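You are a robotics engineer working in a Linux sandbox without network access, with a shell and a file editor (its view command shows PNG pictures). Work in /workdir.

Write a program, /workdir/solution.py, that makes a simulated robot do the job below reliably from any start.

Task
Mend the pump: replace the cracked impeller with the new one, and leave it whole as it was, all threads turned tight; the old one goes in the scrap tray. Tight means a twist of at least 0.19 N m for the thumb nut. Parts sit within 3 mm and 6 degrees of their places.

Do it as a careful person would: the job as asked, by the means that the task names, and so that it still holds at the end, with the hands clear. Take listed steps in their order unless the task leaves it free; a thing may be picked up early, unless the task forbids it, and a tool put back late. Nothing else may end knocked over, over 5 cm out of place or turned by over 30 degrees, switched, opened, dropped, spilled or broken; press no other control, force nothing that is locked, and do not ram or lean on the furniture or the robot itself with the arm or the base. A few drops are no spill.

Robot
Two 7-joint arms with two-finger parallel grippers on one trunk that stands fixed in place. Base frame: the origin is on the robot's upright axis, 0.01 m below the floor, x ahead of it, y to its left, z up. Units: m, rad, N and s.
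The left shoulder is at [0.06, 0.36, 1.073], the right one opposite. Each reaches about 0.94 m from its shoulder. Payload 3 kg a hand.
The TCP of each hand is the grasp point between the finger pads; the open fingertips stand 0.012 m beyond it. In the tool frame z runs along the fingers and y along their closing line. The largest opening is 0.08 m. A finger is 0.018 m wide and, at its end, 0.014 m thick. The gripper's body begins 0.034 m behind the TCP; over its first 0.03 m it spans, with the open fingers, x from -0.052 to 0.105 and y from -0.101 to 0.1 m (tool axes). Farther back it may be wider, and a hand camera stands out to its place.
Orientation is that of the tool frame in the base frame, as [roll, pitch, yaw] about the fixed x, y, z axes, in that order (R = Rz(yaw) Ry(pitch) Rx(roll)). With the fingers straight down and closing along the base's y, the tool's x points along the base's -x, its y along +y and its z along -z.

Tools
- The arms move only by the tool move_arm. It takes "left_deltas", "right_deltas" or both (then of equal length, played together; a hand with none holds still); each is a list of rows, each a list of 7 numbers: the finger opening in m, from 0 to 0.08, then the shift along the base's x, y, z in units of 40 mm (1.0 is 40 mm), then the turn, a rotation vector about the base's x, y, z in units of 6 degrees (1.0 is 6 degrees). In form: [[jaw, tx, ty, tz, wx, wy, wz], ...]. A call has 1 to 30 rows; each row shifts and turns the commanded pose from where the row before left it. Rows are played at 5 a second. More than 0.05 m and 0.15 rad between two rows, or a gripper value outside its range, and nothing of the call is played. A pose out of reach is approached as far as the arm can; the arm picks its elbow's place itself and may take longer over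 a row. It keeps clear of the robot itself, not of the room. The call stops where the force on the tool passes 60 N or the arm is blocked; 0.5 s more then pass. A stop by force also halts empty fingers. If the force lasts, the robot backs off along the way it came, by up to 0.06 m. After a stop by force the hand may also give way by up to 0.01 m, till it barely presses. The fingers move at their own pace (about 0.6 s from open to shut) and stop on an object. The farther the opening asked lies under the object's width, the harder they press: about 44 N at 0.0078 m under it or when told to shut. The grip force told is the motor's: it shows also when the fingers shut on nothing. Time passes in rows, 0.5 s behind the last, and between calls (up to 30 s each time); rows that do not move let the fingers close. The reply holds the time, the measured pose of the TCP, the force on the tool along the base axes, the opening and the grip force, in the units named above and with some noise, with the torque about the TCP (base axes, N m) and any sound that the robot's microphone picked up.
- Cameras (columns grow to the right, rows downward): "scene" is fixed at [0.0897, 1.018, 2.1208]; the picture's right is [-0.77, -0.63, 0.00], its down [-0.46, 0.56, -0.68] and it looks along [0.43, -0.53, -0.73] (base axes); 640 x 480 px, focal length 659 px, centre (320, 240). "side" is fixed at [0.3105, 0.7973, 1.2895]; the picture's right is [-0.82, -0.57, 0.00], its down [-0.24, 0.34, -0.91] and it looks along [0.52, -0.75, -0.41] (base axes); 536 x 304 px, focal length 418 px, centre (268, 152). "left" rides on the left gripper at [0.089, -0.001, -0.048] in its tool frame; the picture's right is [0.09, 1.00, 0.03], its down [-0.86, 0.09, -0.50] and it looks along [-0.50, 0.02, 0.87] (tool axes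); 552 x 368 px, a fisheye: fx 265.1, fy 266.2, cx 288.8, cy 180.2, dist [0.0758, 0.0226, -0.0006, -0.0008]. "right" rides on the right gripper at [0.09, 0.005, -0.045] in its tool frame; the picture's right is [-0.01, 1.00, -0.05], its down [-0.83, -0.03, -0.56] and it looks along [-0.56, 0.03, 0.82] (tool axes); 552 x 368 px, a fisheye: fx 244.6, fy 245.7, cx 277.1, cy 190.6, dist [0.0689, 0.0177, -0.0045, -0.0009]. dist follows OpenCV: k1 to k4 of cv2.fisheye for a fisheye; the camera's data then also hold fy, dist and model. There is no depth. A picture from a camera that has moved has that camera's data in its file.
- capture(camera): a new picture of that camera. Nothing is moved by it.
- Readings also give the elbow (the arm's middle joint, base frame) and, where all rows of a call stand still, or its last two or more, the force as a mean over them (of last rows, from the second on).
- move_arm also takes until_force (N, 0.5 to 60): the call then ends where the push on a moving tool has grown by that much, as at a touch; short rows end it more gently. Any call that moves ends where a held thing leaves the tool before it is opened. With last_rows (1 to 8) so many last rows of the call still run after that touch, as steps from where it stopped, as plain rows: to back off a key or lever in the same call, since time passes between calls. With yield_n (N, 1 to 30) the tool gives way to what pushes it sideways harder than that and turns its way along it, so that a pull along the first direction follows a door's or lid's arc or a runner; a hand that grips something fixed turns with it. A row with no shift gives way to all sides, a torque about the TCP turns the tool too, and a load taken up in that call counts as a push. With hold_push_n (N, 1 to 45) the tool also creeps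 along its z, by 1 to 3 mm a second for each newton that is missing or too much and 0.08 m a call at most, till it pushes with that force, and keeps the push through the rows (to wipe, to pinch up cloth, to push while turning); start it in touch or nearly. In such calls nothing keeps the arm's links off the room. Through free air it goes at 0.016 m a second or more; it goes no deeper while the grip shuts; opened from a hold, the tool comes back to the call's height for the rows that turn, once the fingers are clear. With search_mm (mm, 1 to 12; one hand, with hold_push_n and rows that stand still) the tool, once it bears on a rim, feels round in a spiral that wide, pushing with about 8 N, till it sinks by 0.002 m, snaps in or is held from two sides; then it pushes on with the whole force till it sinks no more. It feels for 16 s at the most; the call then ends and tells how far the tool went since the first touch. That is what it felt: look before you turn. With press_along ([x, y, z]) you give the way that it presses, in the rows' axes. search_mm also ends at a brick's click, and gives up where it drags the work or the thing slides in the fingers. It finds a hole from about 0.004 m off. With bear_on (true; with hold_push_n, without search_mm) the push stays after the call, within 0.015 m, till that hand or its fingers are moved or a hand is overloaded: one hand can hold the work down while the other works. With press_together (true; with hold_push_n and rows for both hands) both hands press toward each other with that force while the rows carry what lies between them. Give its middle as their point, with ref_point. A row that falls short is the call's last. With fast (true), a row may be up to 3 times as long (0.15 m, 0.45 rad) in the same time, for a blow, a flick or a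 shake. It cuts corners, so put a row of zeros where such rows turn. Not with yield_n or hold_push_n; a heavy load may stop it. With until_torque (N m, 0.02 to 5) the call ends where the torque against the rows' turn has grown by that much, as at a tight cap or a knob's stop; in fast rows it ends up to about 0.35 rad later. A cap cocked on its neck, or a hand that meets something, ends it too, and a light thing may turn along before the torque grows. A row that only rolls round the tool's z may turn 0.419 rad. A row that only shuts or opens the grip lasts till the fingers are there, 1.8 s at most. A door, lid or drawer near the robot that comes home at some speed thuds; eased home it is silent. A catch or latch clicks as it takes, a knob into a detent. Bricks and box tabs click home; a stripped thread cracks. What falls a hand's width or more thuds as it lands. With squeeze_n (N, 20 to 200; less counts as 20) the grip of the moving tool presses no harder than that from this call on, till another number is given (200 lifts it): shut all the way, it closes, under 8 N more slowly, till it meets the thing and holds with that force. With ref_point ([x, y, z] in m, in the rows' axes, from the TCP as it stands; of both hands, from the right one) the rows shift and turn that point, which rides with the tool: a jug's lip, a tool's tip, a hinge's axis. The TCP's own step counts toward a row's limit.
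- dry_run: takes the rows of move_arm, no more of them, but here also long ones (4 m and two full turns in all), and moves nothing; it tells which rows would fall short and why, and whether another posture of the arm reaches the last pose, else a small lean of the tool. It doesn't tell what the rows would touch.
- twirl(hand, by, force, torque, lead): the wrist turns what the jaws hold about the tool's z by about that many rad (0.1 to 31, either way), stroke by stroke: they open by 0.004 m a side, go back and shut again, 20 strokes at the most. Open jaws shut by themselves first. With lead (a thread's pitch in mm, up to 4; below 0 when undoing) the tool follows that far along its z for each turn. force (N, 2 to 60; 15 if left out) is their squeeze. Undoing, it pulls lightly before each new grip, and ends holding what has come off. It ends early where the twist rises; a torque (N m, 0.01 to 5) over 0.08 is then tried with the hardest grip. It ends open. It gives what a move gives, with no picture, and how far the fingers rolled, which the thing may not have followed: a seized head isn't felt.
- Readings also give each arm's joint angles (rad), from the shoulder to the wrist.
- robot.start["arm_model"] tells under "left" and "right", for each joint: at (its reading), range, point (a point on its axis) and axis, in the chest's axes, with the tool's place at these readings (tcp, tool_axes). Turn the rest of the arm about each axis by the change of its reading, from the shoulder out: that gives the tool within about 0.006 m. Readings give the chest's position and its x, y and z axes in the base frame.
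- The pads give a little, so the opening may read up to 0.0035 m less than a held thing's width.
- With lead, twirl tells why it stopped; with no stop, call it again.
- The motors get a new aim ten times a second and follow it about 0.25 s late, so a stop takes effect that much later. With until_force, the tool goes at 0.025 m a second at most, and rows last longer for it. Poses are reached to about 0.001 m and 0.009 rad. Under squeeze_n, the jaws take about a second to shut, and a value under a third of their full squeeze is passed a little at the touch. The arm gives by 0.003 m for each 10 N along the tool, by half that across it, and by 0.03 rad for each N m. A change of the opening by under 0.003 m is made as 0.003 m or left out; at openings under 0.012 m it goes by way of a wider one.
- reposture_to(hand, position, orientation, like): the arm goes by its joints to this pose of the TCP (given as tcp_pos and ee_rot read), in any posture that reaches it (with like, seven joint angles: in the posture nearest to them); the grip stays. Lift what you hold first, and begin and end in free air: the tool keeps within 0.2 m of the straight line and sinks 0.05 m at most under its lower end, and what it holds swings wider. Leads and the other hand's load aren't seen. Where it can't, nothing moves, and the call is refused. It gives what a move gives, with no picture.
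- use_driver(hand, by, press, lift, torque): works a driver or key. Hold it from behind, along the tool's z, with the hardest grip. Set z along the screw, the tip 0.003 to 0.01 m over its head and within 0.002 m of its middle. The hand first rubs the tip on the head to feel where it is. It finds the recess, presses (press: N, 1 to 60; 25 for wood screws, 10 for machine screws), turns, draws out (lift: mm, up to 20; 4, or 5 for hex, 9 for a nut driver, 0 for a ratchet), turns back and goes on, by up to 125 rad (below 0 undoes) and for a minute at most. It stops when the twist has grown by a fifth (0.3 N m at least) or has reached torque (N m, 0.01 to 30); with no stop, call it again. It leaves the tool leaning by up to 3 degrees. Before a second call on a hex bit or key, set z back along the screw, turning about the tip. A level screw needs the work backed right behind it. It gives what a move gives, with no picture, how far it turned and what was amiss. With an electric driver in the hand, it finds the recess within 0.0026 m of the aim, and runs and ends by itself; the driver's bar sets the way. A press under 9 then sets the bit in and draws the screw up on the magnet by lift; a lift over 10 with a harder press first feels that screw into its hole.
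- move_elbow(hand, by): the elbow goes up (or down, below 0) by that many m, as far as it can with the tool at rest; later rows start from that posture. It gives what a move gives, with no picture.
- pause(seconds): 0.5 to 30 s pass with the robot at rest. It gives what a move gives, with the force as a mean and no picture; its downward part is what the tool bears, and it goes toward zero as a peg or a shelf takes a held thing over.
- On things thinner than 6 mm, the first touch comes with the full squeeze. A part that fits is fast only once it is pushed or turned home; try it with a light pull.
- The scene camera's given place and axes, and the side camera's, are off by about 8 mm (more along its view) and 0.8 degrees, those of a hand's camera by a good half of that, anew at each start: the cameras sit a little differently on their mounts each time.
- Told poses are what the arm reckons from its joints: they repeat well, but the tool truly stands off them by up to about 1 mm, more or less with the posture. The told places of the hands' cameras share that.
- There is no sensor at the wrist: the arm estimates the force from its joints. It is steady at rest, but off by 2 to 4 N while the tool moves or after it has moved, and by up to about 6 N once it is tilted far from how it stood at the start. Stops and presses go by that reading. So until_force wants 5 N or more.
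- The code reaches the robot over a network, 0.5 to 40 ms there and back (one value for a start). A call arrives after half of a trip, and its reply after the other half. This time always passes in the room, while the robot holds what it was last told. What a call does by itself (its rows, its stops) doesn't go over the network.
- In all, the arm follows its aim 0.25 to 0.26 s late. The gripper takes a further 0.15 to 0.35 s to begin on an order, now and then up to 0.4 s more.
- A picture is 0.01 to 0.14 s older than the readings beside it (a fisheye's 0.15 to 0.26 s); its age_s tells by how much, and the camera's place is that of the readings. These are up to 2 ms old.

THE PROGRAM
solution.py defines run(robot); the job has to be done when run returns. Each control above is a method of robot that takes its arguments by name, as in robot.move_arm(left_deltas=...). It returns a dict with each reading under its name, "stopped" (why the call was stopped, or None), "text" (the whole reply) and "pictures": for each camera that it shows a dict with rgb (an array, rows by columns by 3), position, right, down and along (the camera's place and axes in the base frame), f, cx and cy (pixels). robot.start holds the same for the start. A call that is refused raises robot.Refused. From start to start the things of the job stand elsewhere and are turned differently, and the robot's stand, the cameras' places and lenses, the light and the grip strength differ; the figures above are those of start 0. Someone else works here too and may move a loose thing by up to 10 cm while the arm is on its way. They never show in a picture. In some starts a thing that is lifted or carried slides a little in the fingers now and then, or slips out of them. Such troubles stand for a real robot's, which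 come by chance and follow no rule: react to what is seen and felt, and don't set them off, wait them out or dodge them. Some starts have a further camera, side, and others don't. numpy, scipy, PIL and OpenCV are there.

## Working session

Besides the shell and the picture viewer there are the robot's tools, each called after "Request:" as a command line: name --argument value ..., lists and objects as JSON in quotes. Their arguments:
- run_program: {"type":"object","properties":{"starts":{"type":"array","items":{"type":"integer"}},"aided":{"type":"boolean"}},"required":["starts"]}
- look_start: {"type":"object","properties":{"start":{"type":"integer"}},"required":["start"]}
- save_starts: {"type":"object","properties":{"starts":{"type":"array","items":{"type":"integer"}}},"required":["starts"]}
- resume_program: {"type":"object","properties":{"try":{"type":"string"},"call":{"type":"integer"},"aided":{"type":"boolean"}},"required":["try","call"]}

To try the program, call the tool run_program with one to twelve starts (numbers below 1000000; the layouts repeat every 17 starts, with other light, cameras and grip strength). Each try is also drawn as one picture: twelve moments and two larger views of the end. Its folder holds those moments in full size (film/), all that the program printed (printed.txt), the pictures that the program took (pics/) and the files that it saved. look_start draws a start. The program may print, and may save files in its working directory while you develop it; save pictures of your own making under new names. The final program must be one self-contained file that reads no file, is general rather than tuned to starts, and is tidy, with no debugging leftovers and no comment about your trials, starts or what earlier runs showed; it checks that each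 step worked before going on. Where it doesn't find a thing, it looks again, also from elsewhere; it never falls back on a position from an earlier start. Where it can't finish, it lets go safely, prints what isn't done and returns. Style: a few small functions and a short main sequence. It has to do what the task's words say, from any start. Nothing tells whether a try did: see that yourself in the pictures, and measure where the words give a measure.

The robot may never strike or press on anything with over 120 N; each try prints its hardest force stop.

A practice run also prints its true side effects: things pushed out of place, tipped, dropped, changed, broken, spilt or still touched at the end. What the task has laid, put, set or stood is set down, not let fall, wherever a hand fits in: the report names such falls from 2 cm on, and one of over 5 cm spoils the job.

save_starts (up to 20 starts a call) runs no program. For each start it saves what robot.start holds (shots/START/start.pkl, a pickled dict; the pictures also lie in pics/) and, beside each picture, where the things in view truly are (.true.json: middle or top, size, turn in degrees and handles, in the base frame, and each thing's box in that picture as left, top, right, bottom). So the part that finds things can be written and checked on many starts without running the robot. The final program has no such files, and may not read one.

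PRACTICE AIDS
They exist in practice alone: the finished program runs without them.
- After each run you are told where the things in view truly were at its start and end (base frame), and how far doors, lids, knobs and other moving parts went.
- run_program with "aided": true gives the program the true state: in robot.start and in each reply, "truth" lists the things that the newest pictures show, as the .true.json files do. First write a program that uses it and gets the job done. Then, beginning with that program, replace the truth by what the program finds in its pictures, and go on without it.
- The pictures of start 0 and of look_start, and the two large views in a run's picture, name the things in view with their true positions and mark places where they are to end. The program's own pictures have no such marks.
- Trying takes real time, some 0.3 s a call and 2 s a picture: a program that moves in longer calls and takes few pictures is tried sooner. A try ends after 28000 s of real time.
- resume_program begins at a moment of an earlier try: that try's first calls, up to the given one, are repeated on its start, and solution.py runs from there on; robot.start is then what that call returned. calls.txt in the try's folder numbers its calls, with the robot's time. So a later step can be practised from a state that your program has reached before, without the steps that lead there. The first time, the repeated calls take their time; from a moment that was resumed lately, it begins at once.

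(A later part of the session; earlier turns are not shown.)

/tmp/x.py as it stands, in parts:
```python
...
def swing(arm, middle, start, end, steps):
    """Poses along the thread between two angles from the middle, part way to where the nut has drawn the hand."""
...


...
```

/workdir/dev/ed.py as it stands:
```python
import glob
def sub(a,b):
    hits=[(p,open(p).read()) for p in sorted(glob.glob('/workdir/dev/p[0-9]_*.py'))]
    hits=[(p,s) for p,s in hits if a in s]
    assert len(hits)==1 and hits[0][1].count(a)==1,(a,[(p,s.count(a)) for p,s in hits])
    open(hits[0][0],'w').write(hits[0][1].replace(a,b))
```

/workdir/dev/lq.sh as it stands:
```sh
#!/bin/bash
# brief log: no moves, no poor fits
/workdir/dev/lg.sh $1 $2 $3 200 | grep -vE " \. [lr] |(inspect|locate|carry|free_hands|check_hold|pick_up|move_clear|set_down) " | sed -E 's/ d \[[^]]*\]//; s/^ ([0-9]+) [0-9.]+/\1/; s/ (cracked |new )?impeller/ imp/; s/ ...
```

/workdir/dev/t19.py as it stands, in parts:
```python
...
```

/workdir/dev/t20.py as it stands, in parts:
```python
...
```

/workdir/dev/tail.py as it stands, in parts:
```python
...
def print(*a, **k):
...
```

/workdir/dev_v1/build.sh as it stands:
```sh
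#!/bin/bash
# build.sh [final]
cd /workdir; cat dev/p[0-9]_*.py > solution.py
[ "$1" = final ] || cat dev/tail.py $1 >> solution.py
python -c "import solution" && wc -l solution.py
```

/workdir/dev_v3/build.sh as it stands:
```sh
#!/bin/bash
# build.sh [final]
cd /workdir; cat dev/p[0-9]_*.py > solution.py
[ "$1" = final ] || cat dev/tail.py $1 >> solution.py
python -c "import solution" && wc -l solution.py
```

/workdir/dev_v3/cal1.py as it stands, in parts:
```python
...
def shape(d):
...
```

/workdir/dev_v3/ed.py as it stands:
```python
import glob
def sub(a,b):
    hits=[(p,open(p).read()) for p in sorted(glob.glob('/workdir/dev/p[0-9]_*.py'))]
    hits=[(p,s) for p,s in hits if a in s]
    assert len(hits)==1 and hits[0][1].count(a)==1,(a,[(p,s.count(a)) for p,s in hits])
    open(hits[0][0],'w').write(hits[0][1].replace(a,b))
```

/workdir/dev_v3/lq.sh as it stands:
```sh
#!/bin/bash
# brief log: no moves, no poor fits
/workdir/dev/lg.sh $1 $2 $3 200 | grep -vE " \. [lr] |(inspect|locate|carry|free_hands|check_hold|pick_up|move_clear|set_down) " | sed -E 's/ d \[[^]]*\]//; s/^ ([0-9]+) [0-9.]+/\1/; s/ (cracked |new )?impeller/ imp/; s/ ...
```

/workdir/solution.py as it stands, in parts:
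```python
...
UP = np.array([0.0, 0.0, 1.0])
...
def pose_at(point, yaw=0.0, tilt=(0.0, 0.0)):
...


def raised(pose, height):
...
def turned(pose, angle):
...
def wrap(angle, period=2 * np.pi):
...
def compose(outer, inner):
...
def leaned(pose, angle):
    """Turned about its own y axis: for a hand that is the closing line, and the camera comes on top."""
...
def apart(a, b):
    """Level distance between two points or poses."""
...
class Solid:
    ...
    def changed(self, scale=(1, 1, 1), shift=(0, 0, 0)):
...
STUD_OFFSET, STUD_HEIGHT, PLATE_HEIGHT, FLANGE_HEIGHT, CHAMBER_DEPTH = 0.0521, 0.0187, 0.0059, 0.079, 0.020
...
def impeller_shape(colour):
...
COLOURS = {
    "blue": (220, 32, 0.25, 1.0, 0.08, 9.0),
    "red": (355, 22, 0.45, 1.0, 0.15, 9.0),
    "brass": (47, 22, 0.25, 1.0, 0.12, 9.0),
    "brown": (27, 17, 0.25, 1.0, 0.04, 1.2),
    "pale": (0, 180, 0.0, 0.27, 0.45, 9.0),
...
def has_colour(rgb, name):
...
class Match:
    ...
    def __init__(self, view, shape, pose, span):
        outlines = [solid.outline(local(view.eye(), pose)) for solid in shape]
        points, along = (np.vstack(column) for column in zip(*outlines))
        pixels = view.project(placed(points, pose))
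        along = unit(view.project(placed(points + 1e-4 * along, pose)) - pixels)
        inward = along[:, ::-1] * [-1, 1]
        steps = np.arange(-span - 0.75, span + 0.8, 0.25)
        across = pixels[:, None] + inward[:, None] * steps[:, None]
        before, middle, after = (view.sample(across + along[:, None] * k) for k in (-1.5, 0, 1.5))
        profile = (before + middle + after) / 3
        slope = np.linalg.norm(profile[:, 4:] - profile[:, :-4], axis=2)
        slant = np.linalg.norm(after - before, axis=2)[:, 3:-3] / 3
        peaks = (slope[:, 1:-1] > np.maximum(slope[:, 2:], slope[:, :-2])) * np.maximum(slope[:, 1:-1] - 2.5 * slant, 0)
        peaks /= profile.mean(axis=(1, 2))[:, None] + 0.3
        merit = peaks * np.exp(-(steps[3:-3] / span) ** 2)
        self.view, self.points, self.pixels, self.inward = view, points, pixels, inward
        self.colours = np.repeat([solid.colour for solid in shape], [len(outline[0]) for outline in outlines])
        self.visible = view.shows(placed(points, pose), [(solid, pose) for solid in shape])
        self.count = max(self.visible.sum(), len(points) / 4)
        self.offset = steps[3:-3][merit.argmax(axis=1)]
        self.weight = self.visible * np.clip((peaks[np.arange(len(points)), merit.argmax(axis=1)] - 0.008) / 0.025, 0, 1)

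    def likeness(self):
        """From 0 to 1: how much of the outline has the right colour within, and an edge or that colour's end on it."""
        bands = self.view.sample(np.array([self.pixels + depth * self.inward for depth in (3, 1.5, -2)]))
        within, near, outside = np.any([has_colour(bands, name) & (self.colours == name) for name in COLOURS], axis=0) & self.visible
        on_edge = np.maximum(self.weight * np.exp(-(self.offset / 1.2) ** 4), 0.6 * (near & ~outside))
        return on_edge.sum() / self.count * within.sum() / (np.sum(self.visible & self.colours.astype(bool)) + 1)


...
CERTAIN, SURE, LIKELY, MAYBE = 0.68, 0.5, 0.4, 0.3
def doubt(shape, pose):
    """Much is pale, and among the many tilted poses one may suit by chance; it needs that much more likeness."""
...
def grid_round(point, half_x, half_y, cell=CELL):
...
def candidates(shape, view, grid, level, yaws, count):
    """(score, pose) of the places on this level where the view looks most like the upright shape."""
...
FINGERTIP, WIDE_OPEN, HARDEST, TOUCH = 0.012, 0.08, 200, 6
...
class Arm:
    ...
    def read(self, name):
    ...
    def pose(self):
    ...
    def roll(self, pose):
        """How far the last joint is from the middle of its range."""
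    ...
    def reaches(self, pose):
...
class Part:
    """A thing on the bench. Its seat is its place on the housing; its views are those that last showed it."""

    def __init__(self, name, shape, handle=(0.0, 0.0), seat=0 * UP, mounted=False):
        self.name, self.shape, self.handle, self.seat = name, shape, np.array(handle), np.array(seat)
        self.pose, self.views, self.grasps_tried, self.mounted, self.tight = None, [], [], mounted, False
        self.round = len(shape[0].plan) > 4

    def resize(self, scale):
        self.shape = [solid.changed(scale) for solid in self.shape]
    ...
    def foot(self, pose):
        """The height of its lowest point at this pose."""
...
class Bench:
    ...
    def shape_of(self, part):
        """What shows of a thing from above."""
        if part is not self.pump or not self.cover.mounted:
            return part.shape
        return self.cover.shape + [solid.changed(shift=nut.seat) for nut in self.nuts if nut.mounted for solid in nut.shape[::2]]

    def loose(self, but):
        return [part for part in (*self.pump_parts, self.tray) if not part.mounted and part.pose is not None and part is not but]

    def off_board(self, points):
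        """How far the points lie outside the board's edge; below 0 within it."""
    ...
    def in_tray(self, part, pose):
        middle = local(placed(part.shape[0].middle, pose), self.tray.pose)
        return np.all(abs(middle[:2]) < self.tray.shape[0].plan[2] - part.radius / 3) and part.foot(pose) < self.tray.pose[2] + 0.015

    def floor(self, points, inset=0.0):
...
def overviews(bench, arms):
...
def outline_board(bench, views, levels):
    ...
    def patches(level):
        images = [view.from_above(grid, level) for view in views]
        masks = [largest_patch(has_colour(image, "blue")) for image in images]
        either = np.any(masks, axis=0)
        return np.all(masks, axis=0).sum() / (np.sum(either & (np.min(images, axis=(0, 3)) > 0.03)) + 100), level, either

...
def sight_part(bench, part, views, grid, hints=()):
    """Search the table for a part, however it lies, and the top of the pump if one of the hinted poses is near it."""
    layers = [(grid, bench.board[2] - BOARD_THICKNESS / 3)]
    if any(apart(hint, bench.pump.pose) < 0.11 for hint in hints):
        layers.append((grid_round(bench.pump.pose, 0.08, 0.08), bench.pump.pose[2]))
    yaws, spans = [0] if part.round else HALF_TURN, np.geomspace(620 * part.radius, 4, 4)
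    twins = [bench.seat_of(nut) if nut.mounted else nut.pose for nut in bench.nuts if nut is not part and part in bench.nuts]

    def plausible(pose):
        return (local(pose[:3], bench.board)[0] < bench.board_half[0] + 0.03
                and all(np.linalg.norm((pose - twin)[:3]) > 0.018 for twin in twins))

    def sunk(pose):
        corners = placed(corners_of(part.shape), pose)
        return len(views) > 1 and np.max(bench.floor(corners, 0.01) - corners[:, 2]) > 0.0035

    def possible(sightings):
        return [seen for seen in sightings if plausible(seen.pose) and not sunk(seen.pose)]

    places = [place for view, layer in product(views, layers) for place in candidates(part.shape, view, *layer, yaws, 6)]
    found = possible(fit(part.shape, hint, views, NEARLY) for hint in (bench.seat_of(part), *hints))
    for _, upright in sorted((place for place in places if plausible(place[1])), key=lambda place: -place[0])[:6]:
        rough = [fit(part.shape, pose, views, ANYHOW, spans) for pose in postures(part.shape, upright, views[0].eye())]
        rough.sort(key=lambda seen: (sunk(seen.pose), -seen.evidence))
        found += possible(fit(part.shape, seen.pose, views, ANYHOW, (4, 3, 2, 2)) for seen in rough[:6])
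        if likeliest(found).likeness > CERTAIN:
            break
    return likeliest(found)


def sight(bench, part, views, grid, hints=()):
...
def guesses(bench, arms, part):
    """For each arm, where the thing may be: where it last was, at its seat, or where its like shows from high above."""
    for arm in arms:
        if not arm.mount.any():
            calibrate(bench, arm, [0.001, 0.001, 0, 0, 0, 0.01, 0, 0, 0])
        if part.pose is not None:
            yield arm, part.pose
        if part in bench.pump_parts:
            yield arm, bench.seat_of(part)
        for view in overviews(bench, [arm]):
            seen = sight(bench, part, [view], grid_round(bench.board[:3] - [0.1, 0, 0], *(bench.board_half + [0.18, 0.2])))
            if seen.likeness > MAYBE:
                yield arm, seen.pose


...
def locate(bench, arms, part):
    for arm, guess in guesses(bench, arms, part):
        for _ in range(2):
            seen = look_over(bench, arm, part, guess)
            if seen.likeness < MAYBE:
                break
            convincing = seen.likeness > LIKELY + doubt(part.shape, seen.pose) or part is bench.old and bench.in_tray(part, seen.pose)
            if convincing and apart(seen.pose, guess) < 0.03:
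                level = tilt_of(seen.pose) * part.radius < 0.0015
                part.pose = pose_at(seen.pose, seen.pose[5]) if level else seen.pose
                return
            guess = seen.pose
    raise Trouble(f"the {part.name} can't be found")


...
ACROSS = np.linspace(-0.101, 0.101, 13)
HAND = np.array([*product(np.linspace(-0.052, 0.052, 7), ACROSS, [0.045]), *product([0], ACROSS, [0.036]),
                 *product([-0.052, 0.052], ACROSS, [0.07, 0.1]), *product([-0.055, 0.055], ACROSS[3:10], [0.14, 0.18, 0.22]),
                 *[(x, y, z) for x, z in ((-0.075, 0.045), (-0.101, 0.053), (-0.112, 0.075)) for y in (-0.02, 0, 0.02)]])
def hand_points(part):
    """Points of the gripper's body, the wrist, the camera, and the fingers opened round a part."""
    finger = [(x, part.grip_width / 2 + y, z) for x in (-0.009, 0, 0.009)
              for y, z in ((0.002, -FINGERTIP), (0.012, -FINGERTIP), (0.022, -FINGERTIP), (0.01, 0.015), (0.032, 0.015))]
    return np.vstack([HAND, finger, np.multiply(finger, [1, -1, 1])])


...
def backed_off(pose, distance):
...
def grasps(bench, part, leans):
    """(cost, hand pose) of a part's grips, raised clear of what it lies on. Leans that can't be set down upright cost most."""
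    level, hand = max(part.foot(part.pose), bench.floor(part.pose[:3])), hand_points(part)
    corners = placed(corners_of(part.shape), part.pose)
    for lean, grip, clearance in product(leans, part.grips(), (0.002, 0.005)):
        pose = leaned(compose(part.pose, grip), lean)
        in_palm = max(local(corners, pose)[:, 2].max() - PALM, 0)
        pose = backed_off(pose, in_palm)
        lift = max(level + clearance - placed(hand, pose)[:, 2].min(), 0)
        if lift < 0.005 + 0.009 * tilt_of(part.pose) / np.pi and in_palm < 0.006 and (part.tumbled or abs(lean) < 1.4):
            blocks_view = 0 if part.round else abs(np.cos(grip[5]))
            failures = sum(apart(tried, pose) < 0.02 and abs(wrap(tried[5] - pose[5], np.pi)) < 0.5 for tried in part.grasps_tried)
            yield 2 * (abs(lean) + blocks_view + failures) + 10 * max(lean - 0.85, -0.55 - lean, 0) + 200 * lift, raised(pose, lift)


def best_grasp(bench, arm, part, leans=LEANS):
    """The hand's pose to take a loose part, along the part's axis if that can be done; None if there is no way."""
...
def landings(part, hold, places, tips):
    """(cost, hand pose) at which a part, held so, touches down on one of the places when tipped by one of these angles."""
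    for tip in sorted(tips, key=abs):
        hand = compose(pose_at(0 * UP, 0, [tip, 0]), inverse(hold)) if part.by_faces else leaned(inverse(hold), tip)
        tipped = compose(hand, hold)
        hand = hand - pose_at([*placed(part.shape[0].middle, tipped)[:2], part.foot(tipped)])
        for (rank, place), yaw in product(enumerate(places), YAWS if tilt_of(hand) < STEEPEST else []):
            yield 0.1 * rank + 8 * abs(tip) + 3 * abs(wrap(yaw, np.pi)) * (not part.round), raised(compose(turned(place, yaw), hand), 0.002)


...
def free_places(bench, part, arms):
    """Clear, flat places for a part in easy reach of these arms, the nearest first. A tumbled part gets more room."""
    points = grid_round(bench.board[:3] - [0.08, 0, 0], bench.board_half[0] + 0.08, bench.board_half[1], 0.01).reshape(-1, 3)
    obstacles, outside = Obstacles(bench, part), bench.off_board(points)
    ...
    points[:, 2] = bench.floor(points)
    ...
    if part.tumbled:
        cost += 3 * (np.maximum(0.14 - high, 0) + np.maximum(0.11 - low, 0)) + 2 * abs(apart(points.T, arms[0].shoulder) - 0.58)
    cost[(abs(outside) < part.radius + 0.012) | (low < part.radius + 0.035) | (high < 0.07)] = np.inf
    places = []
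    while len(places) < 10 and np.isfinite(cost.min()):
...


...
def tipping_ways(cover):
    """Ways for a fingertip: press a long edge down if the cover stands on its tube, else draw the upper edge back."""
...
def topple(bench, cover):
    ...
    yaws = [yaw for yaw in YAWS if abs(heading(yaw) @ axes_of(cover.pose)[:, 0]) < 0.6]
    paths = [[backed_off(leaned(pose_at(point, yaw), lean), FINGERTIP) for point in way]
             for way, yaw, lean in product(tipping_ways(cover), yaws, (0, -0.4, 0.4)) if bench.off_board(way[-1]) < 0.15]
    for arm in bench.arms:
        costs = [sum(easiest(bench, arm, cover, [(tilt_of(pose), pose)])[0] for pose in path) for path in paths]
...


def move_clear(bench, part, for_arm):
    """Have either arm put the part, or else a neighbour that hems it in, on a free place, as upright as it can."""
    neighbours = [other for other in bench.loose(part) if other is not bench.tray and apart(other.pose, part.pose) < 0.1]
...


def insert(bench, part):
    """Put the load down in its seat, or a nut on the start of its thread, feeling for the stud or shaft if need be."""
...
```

```bash
cd /workdir/dev; python - <<'E'
from ed import sub
sub('''        within, near, outside = np.any([has_colour(bands, name) & (self.colours == name) for name in COLOURS], axis=0) & self.visible
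''','''        coloured = [has_colour(bands, name) & (self.colours == name) for name in COLOURS]
        within, near, outside = np.any(coloured, axis=0) & self.visible
''')
sub('''        return self.cover.shape + [solid.changed(shift=nut.seat) for nut in self.nuts if nut.mounted for solid in nut.shape[::2]]
''','''        nuts = [solid.changed(shift=nut.seat) for nut in self.nuts if nut.mounted for solid in nut.shape[::2]]
        return self.cover.shape + nuts
''')
sub('''        return [part for part in (*self.pump_parts, self.tray) if not part.mounted and part.pose is not None and part is not but]
''','''        return [part for part in (*self.pump_parts, self.tray)
                if not part.mounted and part.pose is not None and part is not but]
''')
sub('''        return np.all(abs(middle[:2]) < self.tray.shape[0].plan[2] - part.radius / 3) and part.foot(pose) < self.tray.pose[2] + 0.015
''','''        within_walls = np.all(abs(middle[:2]) < self.tray.shape[0].plan[2] - part.radius / 3)
        return within_walls and part.foot(pose) < self.tray.pose[2] + 0.015
''')
sub('''            convincing = seen.likeness > LIKELY + doubt(part.shape, seen.pose) or part is bench.old and bench.in_tray(part, seen.pose)
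            if convincing and apart(seen.pose, guess) < 0.03:
''','''            scrapped = part is bench.old and bench.in_tray(part, seen.pose)
            if (scrapped or seen.likeness > LIKELY + doubt(part.shape, seen.pose)) and apart(seen.pose, guess) < 0.03:
''')
sub('''    """(cost, hand pose) of a part's grips, raised clear of what it lies on. Leans that can't be set down upright cost most."""''',
'''    """(cost, hand pose) of a part's grips, raised clear of what it lies on."""''')
sub('''            failures = sum(apart(tried, pose) < 0.02 and abs(wrap(tried[5] - pose[5], np.pi)) < 0.5 for tried in part.grasps_tried)
            yield 2 * (abs(lean) + blocks_view + failures) + 10 * max(lean - 0.85, -0.55 - lean, 0) + 200 * lift, raised(pose, lift)
''','''            failures = sum(apart(tried, pose) < 0.02 and abs(wrap(tried[5] - pose[5], np.pi)) < 0.5
                           for tried in part.grasps_tried)
            ends_tipped = max(lean - 0.85, -0.55 - lean, 0)
            yield 2 * (abs(lean) + blocks_view + failures) + 10 * ends_tipped + 200 * lift, raised(pose, lift)
''')
sub('''            yield 0.1 * rank + 8 * abs(tip) + 3 * abs(wrap(yaw, np.pi)) * (not part.round), raised(compose(turned(place, yaw), hand), 0.002)
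''','''            askew = 0 if part.round else abs(wrap(yaw, np.pi))
            yield 0.1 * rank + 8 * abs(tip) + 3 * askew, raised(compose(turned(place, yaw), hand), 0.002)
''')
sub('''        cost += 3 * (np.maximum(0.14 - high, 0) + np.maximum(0.11 - low, 0)) + 2 * abs(apart(points.T, arms[0].shoulder) - 0.58)
''','''        cost += 3 * (np.maximum(0.14 - high, 0) + np.maximum(0.11 - low, 0))
        cost += 2 * abs(apart(points.T, arms[0].shoulder) - 0.58)
''')
E
./build.sh final; cd ..; awk 'length>120{print FNR": "$0}' solution.py; grep -E "TRUE pump cover" runs/026_start5/log.txt | cut -c1-100 | head -12; dev/lq.sh 026_start5 113 116
```

```text
1393 solution.py
177:     return glare | (abs(wrap(h - hue, 360)) <= spread) & (s >= dullest) & (s <= richest) & (v > darkest) & (v < brightest)
240:         self.weight = self.visible * np.clip((peaks[np.arange(len(points)), merit.argmax(axis=1)] - 0.008) / 0.025, 0, 1)
554:         self.old = Part("cracked impeller", impeller_shape("brown"), (0.0176, 0.0335), -CHAMBER_DEPTH * UP, mounted=True)
637:         return np.all(masks, axis=0).sum() / (np.sum(either & (np.min(images, axis=(0, 3)) > 0.03)) + 100), level, either
657:     poses = [pose for view, level in product(views, levels) for _, pose in candidates(shape, view, grid, level, yaws, 2)]
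668:     twins = [bench.seat_of(nut) if nut.mounted else nut.pose for nut in bench.nuts if nut is not part and part in bench.nuts]
681:     places = [place for view, layer in product(views, layers) for place in candidates(part.shape, view, *layer, yaws, 6)]
710:             seen = sight(bench, part, [view], grid_round(bench.board[:3] - [0.1, 0, 0], *(bench.board_half + [0.18, 0.2])))
756:     return min((turned(bench.pump.pose, half) for half in (0, np.pi)), key=lambda pose: abs(bench.arms[0].roll(pose)))[5]
869:                  *product([-0.052, 0.052], ACROSS, [0.07, 0.1]), *product([-0.055, 0.055], ACROSS[3:10], [0.14, 0.18, 0.22]),
870:                  *[(x, y, z) for x, z in ((-0.075, 0.045), (-0.101, 0.053), (-0.112, 0.075)) for y in (-0.02, 0, 0.02)]])
876:               for y, z in ((0.002, -FINGERTIP), (0.012, -FINGERTIP), (0.022, -FINGERTIP), (0.01, 0.015), (0.032, 0.015))]
915:         if tilt_of(pose) > STEEPEST or cost > best[0] or not arm.reaches(pose) or not arm.reaches(backed_off(pose, 0.03)):
952:     """(cost, hand pose) at which a part, held so, touches down on one of the places when tipped by one of these angles."""
969:     points = grid_round(bench.board[:3] - [0.08, 0, 0], bench.board_half[0] + 0.08, bench.board_half[1], 0.01).reshape(-1, 3)
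1024:     path = np.linspace(arm.aim, goal, int(max(apart(arm.aim, goal) / 0.02, np.linalg.norm((goal - arm.aim)[3:]) / 0.12)) + 2)
1072:     """Turn to the end of the swing. Returns the stops that open the fingers, swing back, close to this jaw and turn on."""
1205:              for way, yaw, lean in product(tipping_ways(cover), yaws, (0, -0.4, 0.4)) if bench.off_board(way[-1]) < 0.15]
1219:     neighbours = [other for other in bench.loose(part) if other is not bench.tray and apart(other.pose, part.pose) < 0.1]
1385:              *[(mount, part) for part in (bench.new, bench.cover, *bench.nuts)], (scrap, bench.old), (put_back, bench.pump)]
   3    5.7      TRUE pump cover [760.  59. 902.] foot 0.883 yaw -113.0 tilt 0
  59  168.0       TRUE pump cover [761.  61. 902.] foot 0.883 yaw -111.0 tilt 0
 115  319.9       TRUE pump cover [760.  60. 927.] foot 0.908 yaw -110.0 tilt 0
 122  330.4       TRUE pump cover [600. 111. 821.] foot 0.777 yaw -110.0 tilt 125
 149  465.4       TRUE pump cover [542. 139. 821.] foot 0.777 yaw -120.0 tilt 125
 170  543.5       TRUE pump cover [554. 131. 842.] foot 0.798 yaw -120.0 tilt 124
 173  551.6        TRUE pump cover [491. 143. 863.] foot 0.821 yaw 70.0 tilt 44
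 179  564.0       TRUE pump cover [504. 138. 814.] foot 0.795 yaw 70.0 tilt 0
 320  847.4      TRUE pump cover [504. 139. 839.] foot 0.82 yaw 70.0 tilt 0
 322  852.1       TRUE pump cover [760.  60. 952.] foot 0.933 yaw 70.0 tilt 0
 333  866.6      TRUE pump cover [760.  60. 902.] foot 0.883 yaw 70.0 tilt 0
115 TRUE pump cover [760. 60. 927.] foot 0.908 yaw -110 tilt 0
115 fit (v21) [760 59 909 | -0 -0 -110] L 0.90
115 best_landing left cover -> (0.001301 [551 178 822 | 0 0 -20])
115 DROP row 3 of 19
116 !! TROUBLE the cover slipped out of the fingers
```

```bash
cd /workdir/dev; python - <<'E'
from ed import sub
sub("askew = 0 if part.round else abs(wrap(yaw, np.pi))","askew = 0 if part.round else abs(yaw)")
sub('''    return glare | (abs(wrap(h - hue, 360)) <= spread) & (s >= dullest) & (s <= richest) & (v > darkest) & (v < brightest)
''','''    in_hue = abs(wrap(h - hue, 360)) <= spread
    return glare | in_hue & (s >= dullest) & (s <= richest) & (v > darkest) & (v < brightest)
''')
sub('''        self.offset = steps[3:-3][merit.argmax(axis=1)]
        self.weight = self.visible * np.clip((peaks[np.arange(len(points)), merit.argmax(axis=1)] - 0.008) / 0.025, 0, 1)
''','''        self.offset = steps[3:-3][best]
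        self.weight = self.visible * np.clip((peaks[np.arange(len(points)), best] - 0.008) / 0.025, 0, 1)
''')
sub("        merit = peaks * np.exp(-(steps[3:-3] / span) ** 2)\n","        best = np.argmax(peaks * np.exp(-(steps[3:-3] / span) ** 2), axis=1)\n")
sub('''        self.old = Part("cracked impeller", impeller_shape("brown"), (0.0176, 0.0335), -CHAMBER_DEPTH * UP, mounted=True)
        self.new = Part("new impeller", impeller_shape("pale"), (0.0176, 0.0335), -CHAMBER_DEPTH * UP)
''','''        hub = (0.0176, 0.0335)
        self.old = Part("cracked impeller", impeller_shape("brown"), hub, -CHAMBER_DEPTH * UP, mounted=True)
        self.new = Part("new impeller", impeller_shape("pale"), hub, -CHAMBER_DEPTH * UP)
''')
sub('''    """A thing on the bench. Its seat is its place on the housing; its views are those that last showed it."""''',
'''    """A thing on the bench, with the width and height of its handle, its seat on the housing and its last views."""''')
sub('''        return np.all(masks, axis=0).sum() / (np.sum(either & (np.min(images, axis=(0, 3)) > 0.03)) + 100), level, either
''','''        return np.all(masks, axis=0).sum() / (np.sum(either & in_view) + 100), level, either
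''')
sub("        either = np.any(masks, axis=0)\n","        either, in_view = np.any(masks, axis=0), np.min(images, axis=(0, 3)) > 0.03\n")
sub('''    poses = [pose for view, level in product(views, levels) for _, pose in candidates(shape, view, grid, level, yaws, 2)]
''','''    poses = [pose for view, level in product(views, levels)
             for _, pose in candidates(shape, view, grid, level, yaws, 2)]
''')
sub('''else nut.pose for nut in bench.nuts if nut is not part and part in bench.nuts]''','''else nut.pose
             for nut in bench.nuts if nut is not part and part in bench.nuts]''')
sub('''    places = [place for view, layer in product(views, layers) for place in candidates(part.shape, view, *layer, yaws, 6)]
''','''    places = [place for view, layer in product(views, layers)
              for place in candidates(part.shape, view, *layer, yaws, 6) if plausible(place[1])]
''')
sub("sorted((place for place in places if plausible(place[1])), key=","sorted(places, key=")
sub('''        for view in overviews(bench, [arm]):
            seen = sight(bench, part, [view], grid_round(bench.board[:3] - [0.1, 0, 0], *(bench.board_half + [0.18, 0.2])))
''','''        table = grid_round(bench.board[:3] - [0.1, 0, 0], *(bench.board_half + [0.18, 0.2]))
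        for view in overviews(bench, [arm]):
            seen = sight(bench, part, [view], table)
''')
sub('''    return min((turned(bench.pump.pose, half) for half in (0, np.pi)), key=lambda pose: abs(bench.arms[0].roll(pose)))[5]
''','''    return min(bench.pump.pose, turned(bench.pump.pose, np.pi), key=lambda pose: abs(bench.arms[0].roll(pose)))[5]
''')
sub('''                 *product([-0.052, 0.052], ACROSS, [0.07, 0.1]), *product([-0.055, 0.055], ACROSS[3:10], [0.14, 0.18, 0.22]),
                 *[(x, y, z) for x, z in ((-0.075, 0.045), (-0.101, 0.053), (-0.112, 0.075)) for y in (-0.02, 0, 0.02)]])
''','''        *product([-0.052, 0.052], ACROSS, [0.07, 0.1])]
WRIST = list(product([-0.055, 0.055], ACROSS[3:10], [0.14, 0.18, 0.22]))
CAMERA = [(x, y, z) for x, z in ((-0.075, 0.045), (-0.101, 0.053), (-0.112, 0.075)) for y in (-0.02, 0, 0.02)]
FINGER_PROFILE = [(0.002, -FINGERTIP), (0.012, -FINGERTIP), (0.022, -FINGERTIP), (0.01, 0.015), (0.032, 0.015)]
''')
sub("HAND = np.array([*product(","BODY = [*product(")
sub('''    finger = [(x, part.grip_width / 2 + y, z) for x in (-0.009, 0, 0.009)
              for y, z in ((0.002, -FINGERTIP), (0.012, -FINGERTIP), (0.022, -FINGERTIP), (0.01, 0.015), (0.032, 0.015))]
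    return np.vstack([HAND, finger,''','''    finger = [(x, part.grip_width / 2 + y, z) for x in (-0.009, 0, 0.009) for y, z in FINGER_PROFILE]
    return np.vstack([BODY, WRIST, CAMERA, finger,''')
sub("or not arm.reaches(pose) or not arm.reaches(backed_off(pose, 0.03)):","or not all(map(arm.reaches, (pose, backed_off(pose, 0.03)))):")
sub('''    """(cost, hand pose) at which a part, held so, touches down on one of the places when tipped by one of these angles."""''',
'''    """(cost, hand pose) at which a part, held so and tipped by one of these angles, touches down on a place."""''')
sub('''    points = grid_round(bench.board[:3] - [0.08, 0, 0], bench.board_half[0] + 0.08, bench.board_half[1], 0.01).reshape(-1, 3)
''','''    points = grid_round(bench.board[:3] - [0.08, 0, 0], *(bench.board_half + [0.08, 0]), 0.01).reshape(-1, 3)
''')
sub('''    path = np.linspace(arm.aim, goal, int(max(apart(arm.aim, goal) / 0.02, np.linalg.norm((goal - arm.aim)[3:]) / 0.12)) + 2)
    heights = []
''','''    rows = max(apart(arm.aim, goal) / 0.02, np.linalg.norm((goal - arm.aim)[3:]) / 0.12)
    path, heights = np.linspace(arm.aim, goal, int(rows) + 2), []
''')
sub('''    """Turn to the end of the swing. Returns the stops that open the fingers, swing back, close to this jaw and turn on."""''',
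'''    """Turn to the end of the swing. Returns the stops that let go, swing back, close to this jaw and turn on."""''')
sub('''    paths = [[backed_off(leaned(pose_at(point, yaw), lean), FINGERTIP) for point in way]
             for way, yaw, lean in product(tipping_ways(cover), yaws, (0, -0.4, 0.4)) if bench.off_board(way[-1]) < 0.15]
''','''    ways = [way for way in tipping_ways(cover) if bench.off_board(way[-1]) < 0.15]
    paths = [[backed_off(leaned(pose_at(point, yaw), lean), FINGERTIP) for point in way]
             for way, yaw, lean in product(ways, yaws, (0, -0.4, 0.4))]
''')
sub('''    neighbours = [other for other in bench.loose(part) if other is not bench.tray and apart(other.pose, part.pose) < 0.1]
    for thing, arm in product([part, *neighbours], bench.arms):''','''    near = [other for other in bench.loose(part) if other is not bench.tray and apart(other.pose, part.pose) < 0.1]
    for thing, arm in product([part, *near], bench.arms):''')
sub('''    """Have either arm put the part, or else a neighbour that hems it in, on a free place, as upright as it can."""''',
'''    """Put the part, or one that hems it in, on a free place. Failing that, tip it, or move the closed pump away."""''')
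sub('''             *[(mount, part) for part in (bench.new, bench.cover, *bench.nuts)], (scrap, bench.old), (put_back, bench.pump)]
''','''             *[(mount, part) for part in (bench.new, bench.cover, *bench.nuts)],
             (scrap, bench.old), (put_back, bench.pump)]
''')
E
./build.sh final; awk 'length>120' ../solution.py | wc -l; sed -i 's/for s in (-1,1): print(. tip.*/print(" ways",len(list(tipping_ways(c))))/' t19.py; python t19.py | cut -c1-120; python t20.py | head -3; W="new imp" timeout 500 python t17.py; python - <<'E'
import ast,builtins,sys
sys.path.insert(0,'/workdir'); import solution,symtable
def walk(t):
    for s in t.get_symbols():
        if s.is_global() and s.is_referenced() and not hasattr(solution,s.get_name()) and not hasattr(builtins,s.get_name()): print('undefined',t.get_name(),s.get_name())
        if t.get_type()=='function' and s.is_local() and not s.is_referenced() and s.get_name() not in('_','.0') and not any(s.get_name() in c.get_identifiers() for c in t.get_children()): print('unused',t.get_name(),s.get_name())
    for c in t.get_children(): walk(c)
walk(symtable.symtable(open('/workdir/solution.py').read(),'s','exec'))
E
```

```text
1402 solution.py
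0
022_start1 (array([586., 201., 837.]), array([-50., 172., -99.])) board 0.7982297845888162
 grasp None
 ways 2
022_start12 (array([485., 183., 841.]), array([-39., 120., -72.])) board 0.8109603771160785
 grasp None
 ways 1
021_start5 (array([504., 162., 832.]), array([ 20., 123., -99.])) board 0.8048450139933635
 grasp (array([530., 158., 864.]), array([  5.,  34., -99.]))
 land 6.35269428038931 (array([453., -19., 851.]), array([ -20.,  -46., -114.])) (array([479., -31., 823.]), array([  16
[640. 178. 842.] 40.2
[652. 192. 858.] 40.2
[665. 207. 861.] 108.5
67 of 84 cpu 463 new:17/12:8h@11 new:21/211:8h@0 new:21/211:13h@0 new:21/223:8h@0 new:22/12:8h@11 new:22/211:8h@0 new:22/211:13h@0 new:22/211:151h@0 new:22/211:156h@0 new:22/211:296@0~ new:22/211:321@0~ new:22/211:325h@0 new:22/211:328h@0 new:22/223:8h@0 new:22/3:45@40 new:22/3:47@40 new:22/3:49h@40
undefined top x
undefined top z
undefined top y
unused drum radius
unused drum x
unused __init__ opening
unused likeness bands
unused misses moved
unused loose but
unused sight_tray view
unused sight_pump grid
unused sight_pump yaws
unused sight_part yaws
unused sight_part spans
unused hand_points part
unused tray_places play
unused along_thread middle
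unused stroke nut
unused stroke jaw
unused tipping_ways pivot
unused topple lean
```

Request:
run_program --starts '[1000,1001,1002,1003,1004,1005,1006,1007,1008,1009,1010,1011]' --aided false

```text
start 1000: the program ran to its end; ended at 1059 s after 605 calls; force stops 0; side effects: none; picture: runs/027_start1000/film.png
truly, at the start (base frame, m): drain pump middle [0.811, 0.096, 0.856], turned -107.0 degrees; new impeller middle [0.76, -0.068, 0.825], turned 68.0 degrees; pump cover middle [0.806, 0.098, 0.905], turned -107.0 degrees; thumb nut middle [0.821, 0.149, 0.9], turned -107.0 degrees; thumb nut middle [0.79, 0.047, 0.9], turned -107.0 degrees; scrap tray top [0.817, -0.188, 0.811], turned -105.0 degrees; scrap tray middle [0.817, -0.188, 0.82], turned -105.0 degrees; blue work board middle [0.77, 0.0, 0.802], turned -98.0 degrees
truly, at the end (base frame, m): drain pump middle [0.811, 0.095, 0.856], turned -107.0 degrees; new impeller middle [0.805, 0.097, 0.883], turned 42.0 degrees; pump cover middle [0.805, 0.097, 0.905], turned -107.0 degrees; thumb nut middle [0.821, 0.148, 0.9], turned 43.0 degrees; thumb nut middle [0.79, 0.046, 0.9], turned 53.0 degrees; cracked impeller middle [0.817, -0.188, 0.829], turned -166.0 degrees; scrap tray top [0.817, -0.188, 0.811], turned -105.0 degrees
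The left nut is tight at 0.39 N m.
The right nut is tight at 0.39 N m.
The pump is mended.

start 1001: the program ran to its end; ended at 822 s after 462 calls; force stops 0; side effects: none; picture: runs/027_start1001/film.png
truly, at the start (base frame, m): drain pump middle [0.796, 0.253, 0.833], turned -56.0 degrees; new impeller middle [0.686, 0.119, 0.802], turned -41.0 degrees; pump cover middle [0.791, 0.25, 0.883], turned -56.0 degrees; thumb nut middle [0.761, 0.294, 0.877], turned -56.0 degrees; thumb nut middle [0.821, 0.206, 0.877], turned -56.0 degrees; scrap tray top [0.872, 0.092, 0.788], turned 111.0 degrees
truly, at the end (base frame, m): drain pump middle [0.793, 0.252, 0.833], turned -56.0 degrees; new impeller middle [0.789, 0.25, 0.861], turned -9.0 degrees; pump cover middle [0.79, 0.249, 0.883], turned -56.0 degrees; thumb nut middle [0.759, 0.293, 0.877], turned -25.0 degrees; thumb nut middle [0.819, 0.205, 0.877], turned -14.0 degrees; cracked impeller middle [0.872, 0.093, 0.806], turned -68.0 degrees; scrap tray top [0.873, 0.092, 0.788], turned 111.0 degrees
The left nut is tight at 0.52 N m.
The right nut is tight at 0.50 N m.
The pump is mended.

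start 1002: the program ran to its end; ended at 1112 s after 660 calls; force stops 0; side effects: none; picture: runs/027_start1002/film.png
truly, at the start (base frame, m): drain pump middle [0.855, 0.247, 0.766], turned -98.0 degrees; new impeller middle [0.722, 0.124, 0.734], turned 91.0 degrees; pump cover middle [0.85, 0.248, 0.817], turned -98.0 degrees; thumb nut middle [0.856, 0.297, 0.812], turned -98.0 degrees; thumb nut middle [0.843, 0.198, 0.812], turned -98.0 degrees; scrap tray top [0.886, -0.063, 0.72], turned -152.0 degrees
truly, at the end (base frame, m): drain pump middle [0.849, 0.249, 0.766], turned -98.0 degrees; new impeller middle [0.844, 0.25, 0.795], turned 68.0 degrees; pump cover middle [0.845, 0.25, 0.817], turned -98.0 degrees; thumb nut middle [0.851, 0.299, 0.812], turned -154.0 degrees; thumb nut middle [0.837, 0.201, 0.812], turned -150.0 degrees; cracked impeller middle [0.859, -0.074, 0.738], turned -158.0 degrees; scrap tray top [0.886, -0.063, 0.72], turned -152.0 degrees
The left nut is tight at 0.60 N m.
The right nut is tight at 0.48 N m.
The pump is mended.

start 1003: the program ran to its end; ended at 1057 s after 687 calls; force stops 0; side effects: none; picture: runs/027_start1003/film.png
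truly, at the start (base frame, m): drain pump middle [0.82, 0.305, 0.81], turned -104.0 degrees; new impeller middle [0.767, 0.035, 0.779], turned -75.0 degrees; pump cover middle [0.815, 0.306, 0.859], turned -104.0 degrees; thumb nut middle [0.828, 0.357, 0.854], turned -104.0 degrees; thumb nut middle [0.802, 0.256, 0.854], turned -104.0 degrees; scrap tray top [0.869, -0.025, 0.765], turned 166.0 degrees
truly, at the end (base frame, m): drain pump middle [0.821, 0.304, 0.81], turned -104.0 degrees; new impeller middle [0.816, 0.305, 0.837], turned -59.0 degrees; pump cover middle [0.817, 0.305, 0.859], turned -104.0 degrees; thumb nut middle [0.828, 0.356, 0.854], turned -57.0 degrees; thumb nut middle [0.803, 0.254, 0.854], turned -43.0 degrees; cracked impeller middle [0.844, -0.019, 0.782], turned -128.0 degrees; scrap tray top [0.87, -0.025, 0.765], turned 166.0 degrees
truly, parts that move: brown carton back bottom flap turns from 90 (shut) to 0 (open) degrees: 0 at the start, 0 to 0 on the way, 0 at the end
The left nut is tight at 0.31 N m.
The right nut is tight at 0.41 N m.
The pump is mended.

start 1004: the program ran to its end; ended at 1054 s after 681 calls; force stops 0; side effects: none; picture: runs/027_start1004/film.png
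truly, at the start (base frame, m): drain pump middle [0.704, 0.273, 0.847], turned -51.0 degrees; new impeller middle [0.649, 0.066, 0.816], turned 11.0 degrees; pump cover middle [0.7, 0.269, 0.896], turned -51.0 degrees; thumb nut middle [0.667, 0.31, 0.891], turned -51.0 degrees; thumb nut middle [0.732, 0.229, 0.891], turned -51.0 degrees; scrap tray top [0.748, 0.051, 0.802], turned -86.0 degrees; blue work board middle [0.676, 0.241, 0.794], turned -80.0 degrees; orange t-shirt middle [0.683, 0.736, 0.824], its own corners (two of the hem, then the upper outer ends) [[0.705, 0.66, 0.794], [0.681, 0.729, 0.794], [0.769, 0.805, 0.794], [0.62, 0.666, 0.794]], the middle of its top edge [0.688, 0.823, 0.798], 21% lying open; wash basin middle [0.693, 0.735, 0.817], turned 12.0 degrees
truly, at the end (base frame, m): drain pump middle [0.703, 0.273, 0.847], turned -52.0 degrees; new impeller middle [0.699, 0.27, 0.875], turned 116.0 degrees; pump cover middle [0.699, 0.27, 0.896], turned -52.0 degrees; thumb nut middle [0.667, 0.311, 0.891], turned 122.0 degrees; thumb nut middle [0.731, 0.228, 0.891], turned 121.0 degrees; cracked impeller middle [0.747, 0.067, 0.82], turned -101.0 degrees; scrap tray top [0.748, 0.051, 0.802], turned -86.0 degrees
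Trouble: the new impeller seems to have moved.
The left nut is tight at 0.36 N m.
The right nut is tight at 0.42 N m.
The pump is mended.

start 1005: the program ran to its end; ended at 895 s after 506 calls; force stops 0; side effects: none; picture: runs/027_start1005/film.png
truly, at the start (base frame, m): drain pump middle [0.804, 0.262, 0.837], turned -119.0 degrees; new impeller middle [0.655, 0.154, 0.796], turned 49.0 degrees; pump cover middle [0.8, 0.265, 0.886], turned -119.0 degrees; thumb nut middle [0.823, 0.308, 0.881], turned -119.0 degrees; thumb nut middle [0.776, 0.222, 0.881], turned -119.0 degrees; scrap tray top [0.91, 0.036, 0.792], turned 116.0 degrees
truly, at the end (base frame, m): drain pump middle [0.803, 0.262, 0.837], turned -118.0 degrees; new impeller middle [0.799, 0.264, 0.864], turned 21.0 degrees; pump cover middle [0.8, 0.264, 0.886], turned -118.0 degrees; thumb nut middle [0.822, 0.308, 0.881], turned 70.0 degrees; thumb nut middle [0.776, 0.221, 0.881], turned 76.0 degrees; cracked impeller middle [0.887, 0.053, 0.81], turned -113.0 degrees; scrap tray top [0.91, 0.036, 0.792], turned 116.0 degrees
The left nut is tight at 0.52 N m.
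The right nut is tight at 0.47 N m.
The pump is mended.

start 1006: the program ran to its end; ended at 1746 s after 695 calls; force stops 0; side effects: none; picture: runs/027_start1006/film.png
truly, at the start (base frame, m): drain pump middle [0.794, 0.102, 0.865], turned -129.0 degrees; new impeller middle [0.634, 0.001, 0.83], turned -56.0 degrees; pump cover middle [0.79, 0.105, 0.917], turned -129.0 degrees; thumb nut middle [0.824, 0.147, 0.911], turned -129.0 degrees; thumb nut middle [0.756, 0.063, 0.911], turned -129.0 degrees; scrap tray top [0.822, -0.082, 0.817], turned -69.0 degrees; scrap tray middle [0.822, -0.082, 0.826], turned -69.0 degrees; blue work board middle [0.784, 0.138, 0.809], turned -93.0 degrees
truly, at the end (base frame, m): drain pump middle [0.778, 0.204, 0.865], turned 99.0 degrees; new impeller middle [0.783, 0.204, 0.894], turned 163.0 degrees; pump cover middle [0.782, 0.206, 0.917], turned 100.0 degrees; thumb nut middle [0.792, 0.152, 0.911], turned -84.0 degrees; thumb nut middle [0.617, 0.084, 0.812], turned 92.0 degrees; cracked impeller middle [0.818, -0.102, 0.836], turned -130.0 degrees; scrap tray top [0.822, -0.082, 0.817], turned -69.0 degrees
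Trouble: the fingers lost the left nut.
Trouble: the pump can't be found.
Trouble: the pump can't be found.
Trouble: the pump can't be found.
Trouble: the pump can't be found.
Trouble: the pump can't be found.
Trouble: the pump can't be found.
Trouble: the pump can't be found.
Trouble: the pump can't be found.
Trouble: the pump can't be found.
Trouble: the pump can't be found.
Trouble: the pump can't be found.
Trouble: the pump can't be found.
Trouble: the pump can't be found.
Trouble: the pump can't be found.
Trouble: the pump can't be found.
Trouble: the pump can't be found.
Trouble: the pump can't be found.
Trouble: the pump can't be found.
Trouble: the pump can't be found.
Trouble: the pump can't be found.
Not done: mount (left nut), mount (right nut), scrap (cracked impeller), put back (pump).

start 1007: the program ran to its end; ended at 1162 s after 702 calls; force stops 0; side effects: none; picture: runs/027_start1007/film.png
truly, at the start (base frame, m): drain pump middle [0.793, 0.087, 0.828], turned -70.0 degrees; new impeller middle [0.745, -0.125, 0.796], turned 33.0 degrees; pump cover middle [0.788, 0.086, 0.878], turned -70.0 degrees; thumb nut middle [0.77, 0.133, 0.873], turned -70.0 degrees; thumb nut middle [0.805, 0.038, 0.873], turned -70.0 degrees; scrap tray top [0.841, -0.165, 0.782], turned -92.0 degrees
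truly, at the end (base frame, m): drain pump middle [0.792, 0.087, 0.828], turned -70.0 degrees; new impeller middle [0.787, 0.085, 0.856], turned 74.0 degrees; pump cover middle [0.788, 0.085, 0.878], turned -70.0 degrees; thumb nut middle [0.77, 0.133, 0.873], turned 89.0 degrees; thumb nut middle [0.804, 0.038, 0.873], turned 92.0 degrees; cracked impeller middle [0.832, -0.191, 0.8], turned -166.0 degrees; scrap tray top [0.842, -0.165, 0.782], turned -92.0 degrees
The left nut is tight at 0.42 N m.
The right nut is tight at 0.41 N m.
The pump is mended.

start 1008: the program ran to its end; ended at 1171 s after 584 calls; force stops 0; side effects: none; picture: runs/027_start1008/film.png
truly, at the start (base frame, m): drain pump middle [0.765, 0.057, 0.853], turned -113.0 degrees; new impeller middle [0.608, -0.065, 0.822], turned 151.0 degrees; pump cover middle [0.76, 0.059, 0.902], turned -113.0 degrees; thumb nut middle [0.78, 0.107, 0.896], turned -113.0 degrees; thumb nut middle [0.739, 0.012, 0.896], turned -113.0 degrees; scrap tray top [0.759, -0.205, 0.809], turned 56.0 degrees; scrap tray middle [0.759, -0.205, 0.818], turned 56.0 degrees; blue work board middle [0.747, -0.023, 0.8], turned -100.0 degrees
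truly, at the end (base frame, m): drain pump middle [0.764, 0.057, 0.853], turned -114.0 degrees; new impeller middle [0.759, 0.059, 0.88], turned 170.0 degrees; pump cover middle [0.759, 0.058, 0.902], turned -114.0 degrees; thumb nut middle [0.78, 0.106, 0.896], turned 175.0 degrees; thumb nut middle [0.738, 0.012, 0.896], turned 171.0 degrees; cracked impeller middle [0.751, -0.203, 0.827], turned -115.0 degrees; scrap tray top [0.759, -0.205, 0.809], turned 56.0 degrees
The left nut is tight at 0.54 N m.
The right nut is tight at 0.49 N m.
The pump is mended.

start 1009: the program ran to its end; ended at 853 s after 468 calls; force stops 0; side effects: none; picture: runs/027_start1009/film.png
truly, at the start (base frame, m): drain pump middle [0.778, 0.219, 0.802], turned -114.0 degrees; new impeller middle [0.773, 0.007, 0.77], turned -2.0 degrees; pump cover middle [0.772, 0.221, 0.851], turned -114.0 degrees; thumb nut middle [0.795, 0.271, 0.846], turned -114.0 degrees; thumb nut middle [0.75, 0.171, 0.846], turned -114.0 degrees; scrap tray top [0.884, 0.029, 0.756], turned 85.0 degrees; blue work board middle [0.801, 0.204, 0.747], turned -86.0 degrees
truly, at the end (base frame, m): drain pump middle [0.777, 0.219, 0.802], turned -115.0 degrees; new impeller middle [0.771, 0.221, 0.829], turned 26.0 degrees; pump cover middle [0.772, 0.222, 0.851], turned -115.0 degrees; thumb nut middle [0.795, 0.271, 0.846], turned 42.0 degrees; thumb nut middle [0.749, 0.171, 0.846], turned 43.0 degrees; cracked impeller middle [0.873, 0.006, 0.774], turned -108.0 degrees; scrap tray top [0.884, 0.029, 0.756], turned 85.0 degrees
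The left nut is tight at 0.40 N m.
The right nut is tight at 0.50 N m.
The pump is mended.

start 1010: the program ran to its end; ended at 917 s after 511 calls; force stops 0; side effects: none; picture: runs/027_start1010/film.png
truly, at the start (base frame, m): drain pump middle [0.794, 0.323, 0.802], turned -101.0 degrees; new impeller middle [0.653, 0.006, 0.76], turned -162.0 degrees; pump cover middle [0.788, 0.324, 0.853], turned -101.0 degrees; thumb nut middle [0.799, 0.38, 0.848], turned -101.0 degrees; thumb nut middle [0.778, 0.268, 0.848], turned -101.0 degrees; scrap tray top [0.831, 0.13, 0.756], turned 15.0 degrees
truly, at the end (base frame, m): drain pump middle [0.794, 0.324, 0.802], turned -101.0 degrees; new impeller middle [0.788, 0.324, 0.831], turned -141.0 degrees; pump cover middle [0.789, 0.325, 0.853], turned -101.0 degrees; thumb nut middle [0.799, 0.38, 0.848], turned -156.0 degrees; thumb nut middle [0.777, 0.269, 0.848], turned -147.0 degrees; cracked impeller middle [0.811, 0.132, 0.774], turned -105.0 degrees; scrap tray top [0.832, 0.13, 0.756], turned 15.0 degrees
The left nut is tight at 0.40 N m.
The right nut is tight at 0.47 N m.
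The pump is mended.

start 1011: the program ran to its end; ended at 1028 s after 638 calls; force stops 0; side effects: none; picture: runs/027_start1011/film.png
truly, at the start (base frame, m): drain pump middle [0.787, -0.102, 0.844], turned -65.0 degrees; new impeller middle [0.692, -0.247, 0.812], turned -80.0 degrees; pump cover middle [0.782, -0.105, 0.893], turned -65.0 degrees; thumb nut middle [0.759, -0.055, 0.888], turned -65.0 degrees; thumb nut middle [0.805, -0.155, 0.888], turned -65.0 degrees; scrap tray top [0.812, -0.29, 0.797], turned 50.0 degrees; blue work board middle [0.795, -0.08, 0.789], turned -99.0 degrees; scrap tray middle [0.812, -0.29, 0.805], turned 50.0 degrees
truly, at the end (base frame, m): drain pump middle [0.783, -0.102, 0.844], turned -66.0 degrees; new impeller middle [0.778, -0.105, 0.871], turned -69.0 degrees; pump cover middle [0.778, -0.104, 0.893], turned -65.0 degrees; thumb nut middle [0.755, -0.054, 0.888], turned -8.0 degrees; thumb nut middle [0.801, -0.155, 0.888], turned -3.0 degrees; cracked impeller middle [0.812, -0.29, 0.816], turned -100.0 degrees; scrap tray top [0.814, -0.289, 0.797], turned 50.0 degrees
The left nut is tight at 0.47 N m.
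The right nut is tight at 0.63 N m.
The pump is mended.
```

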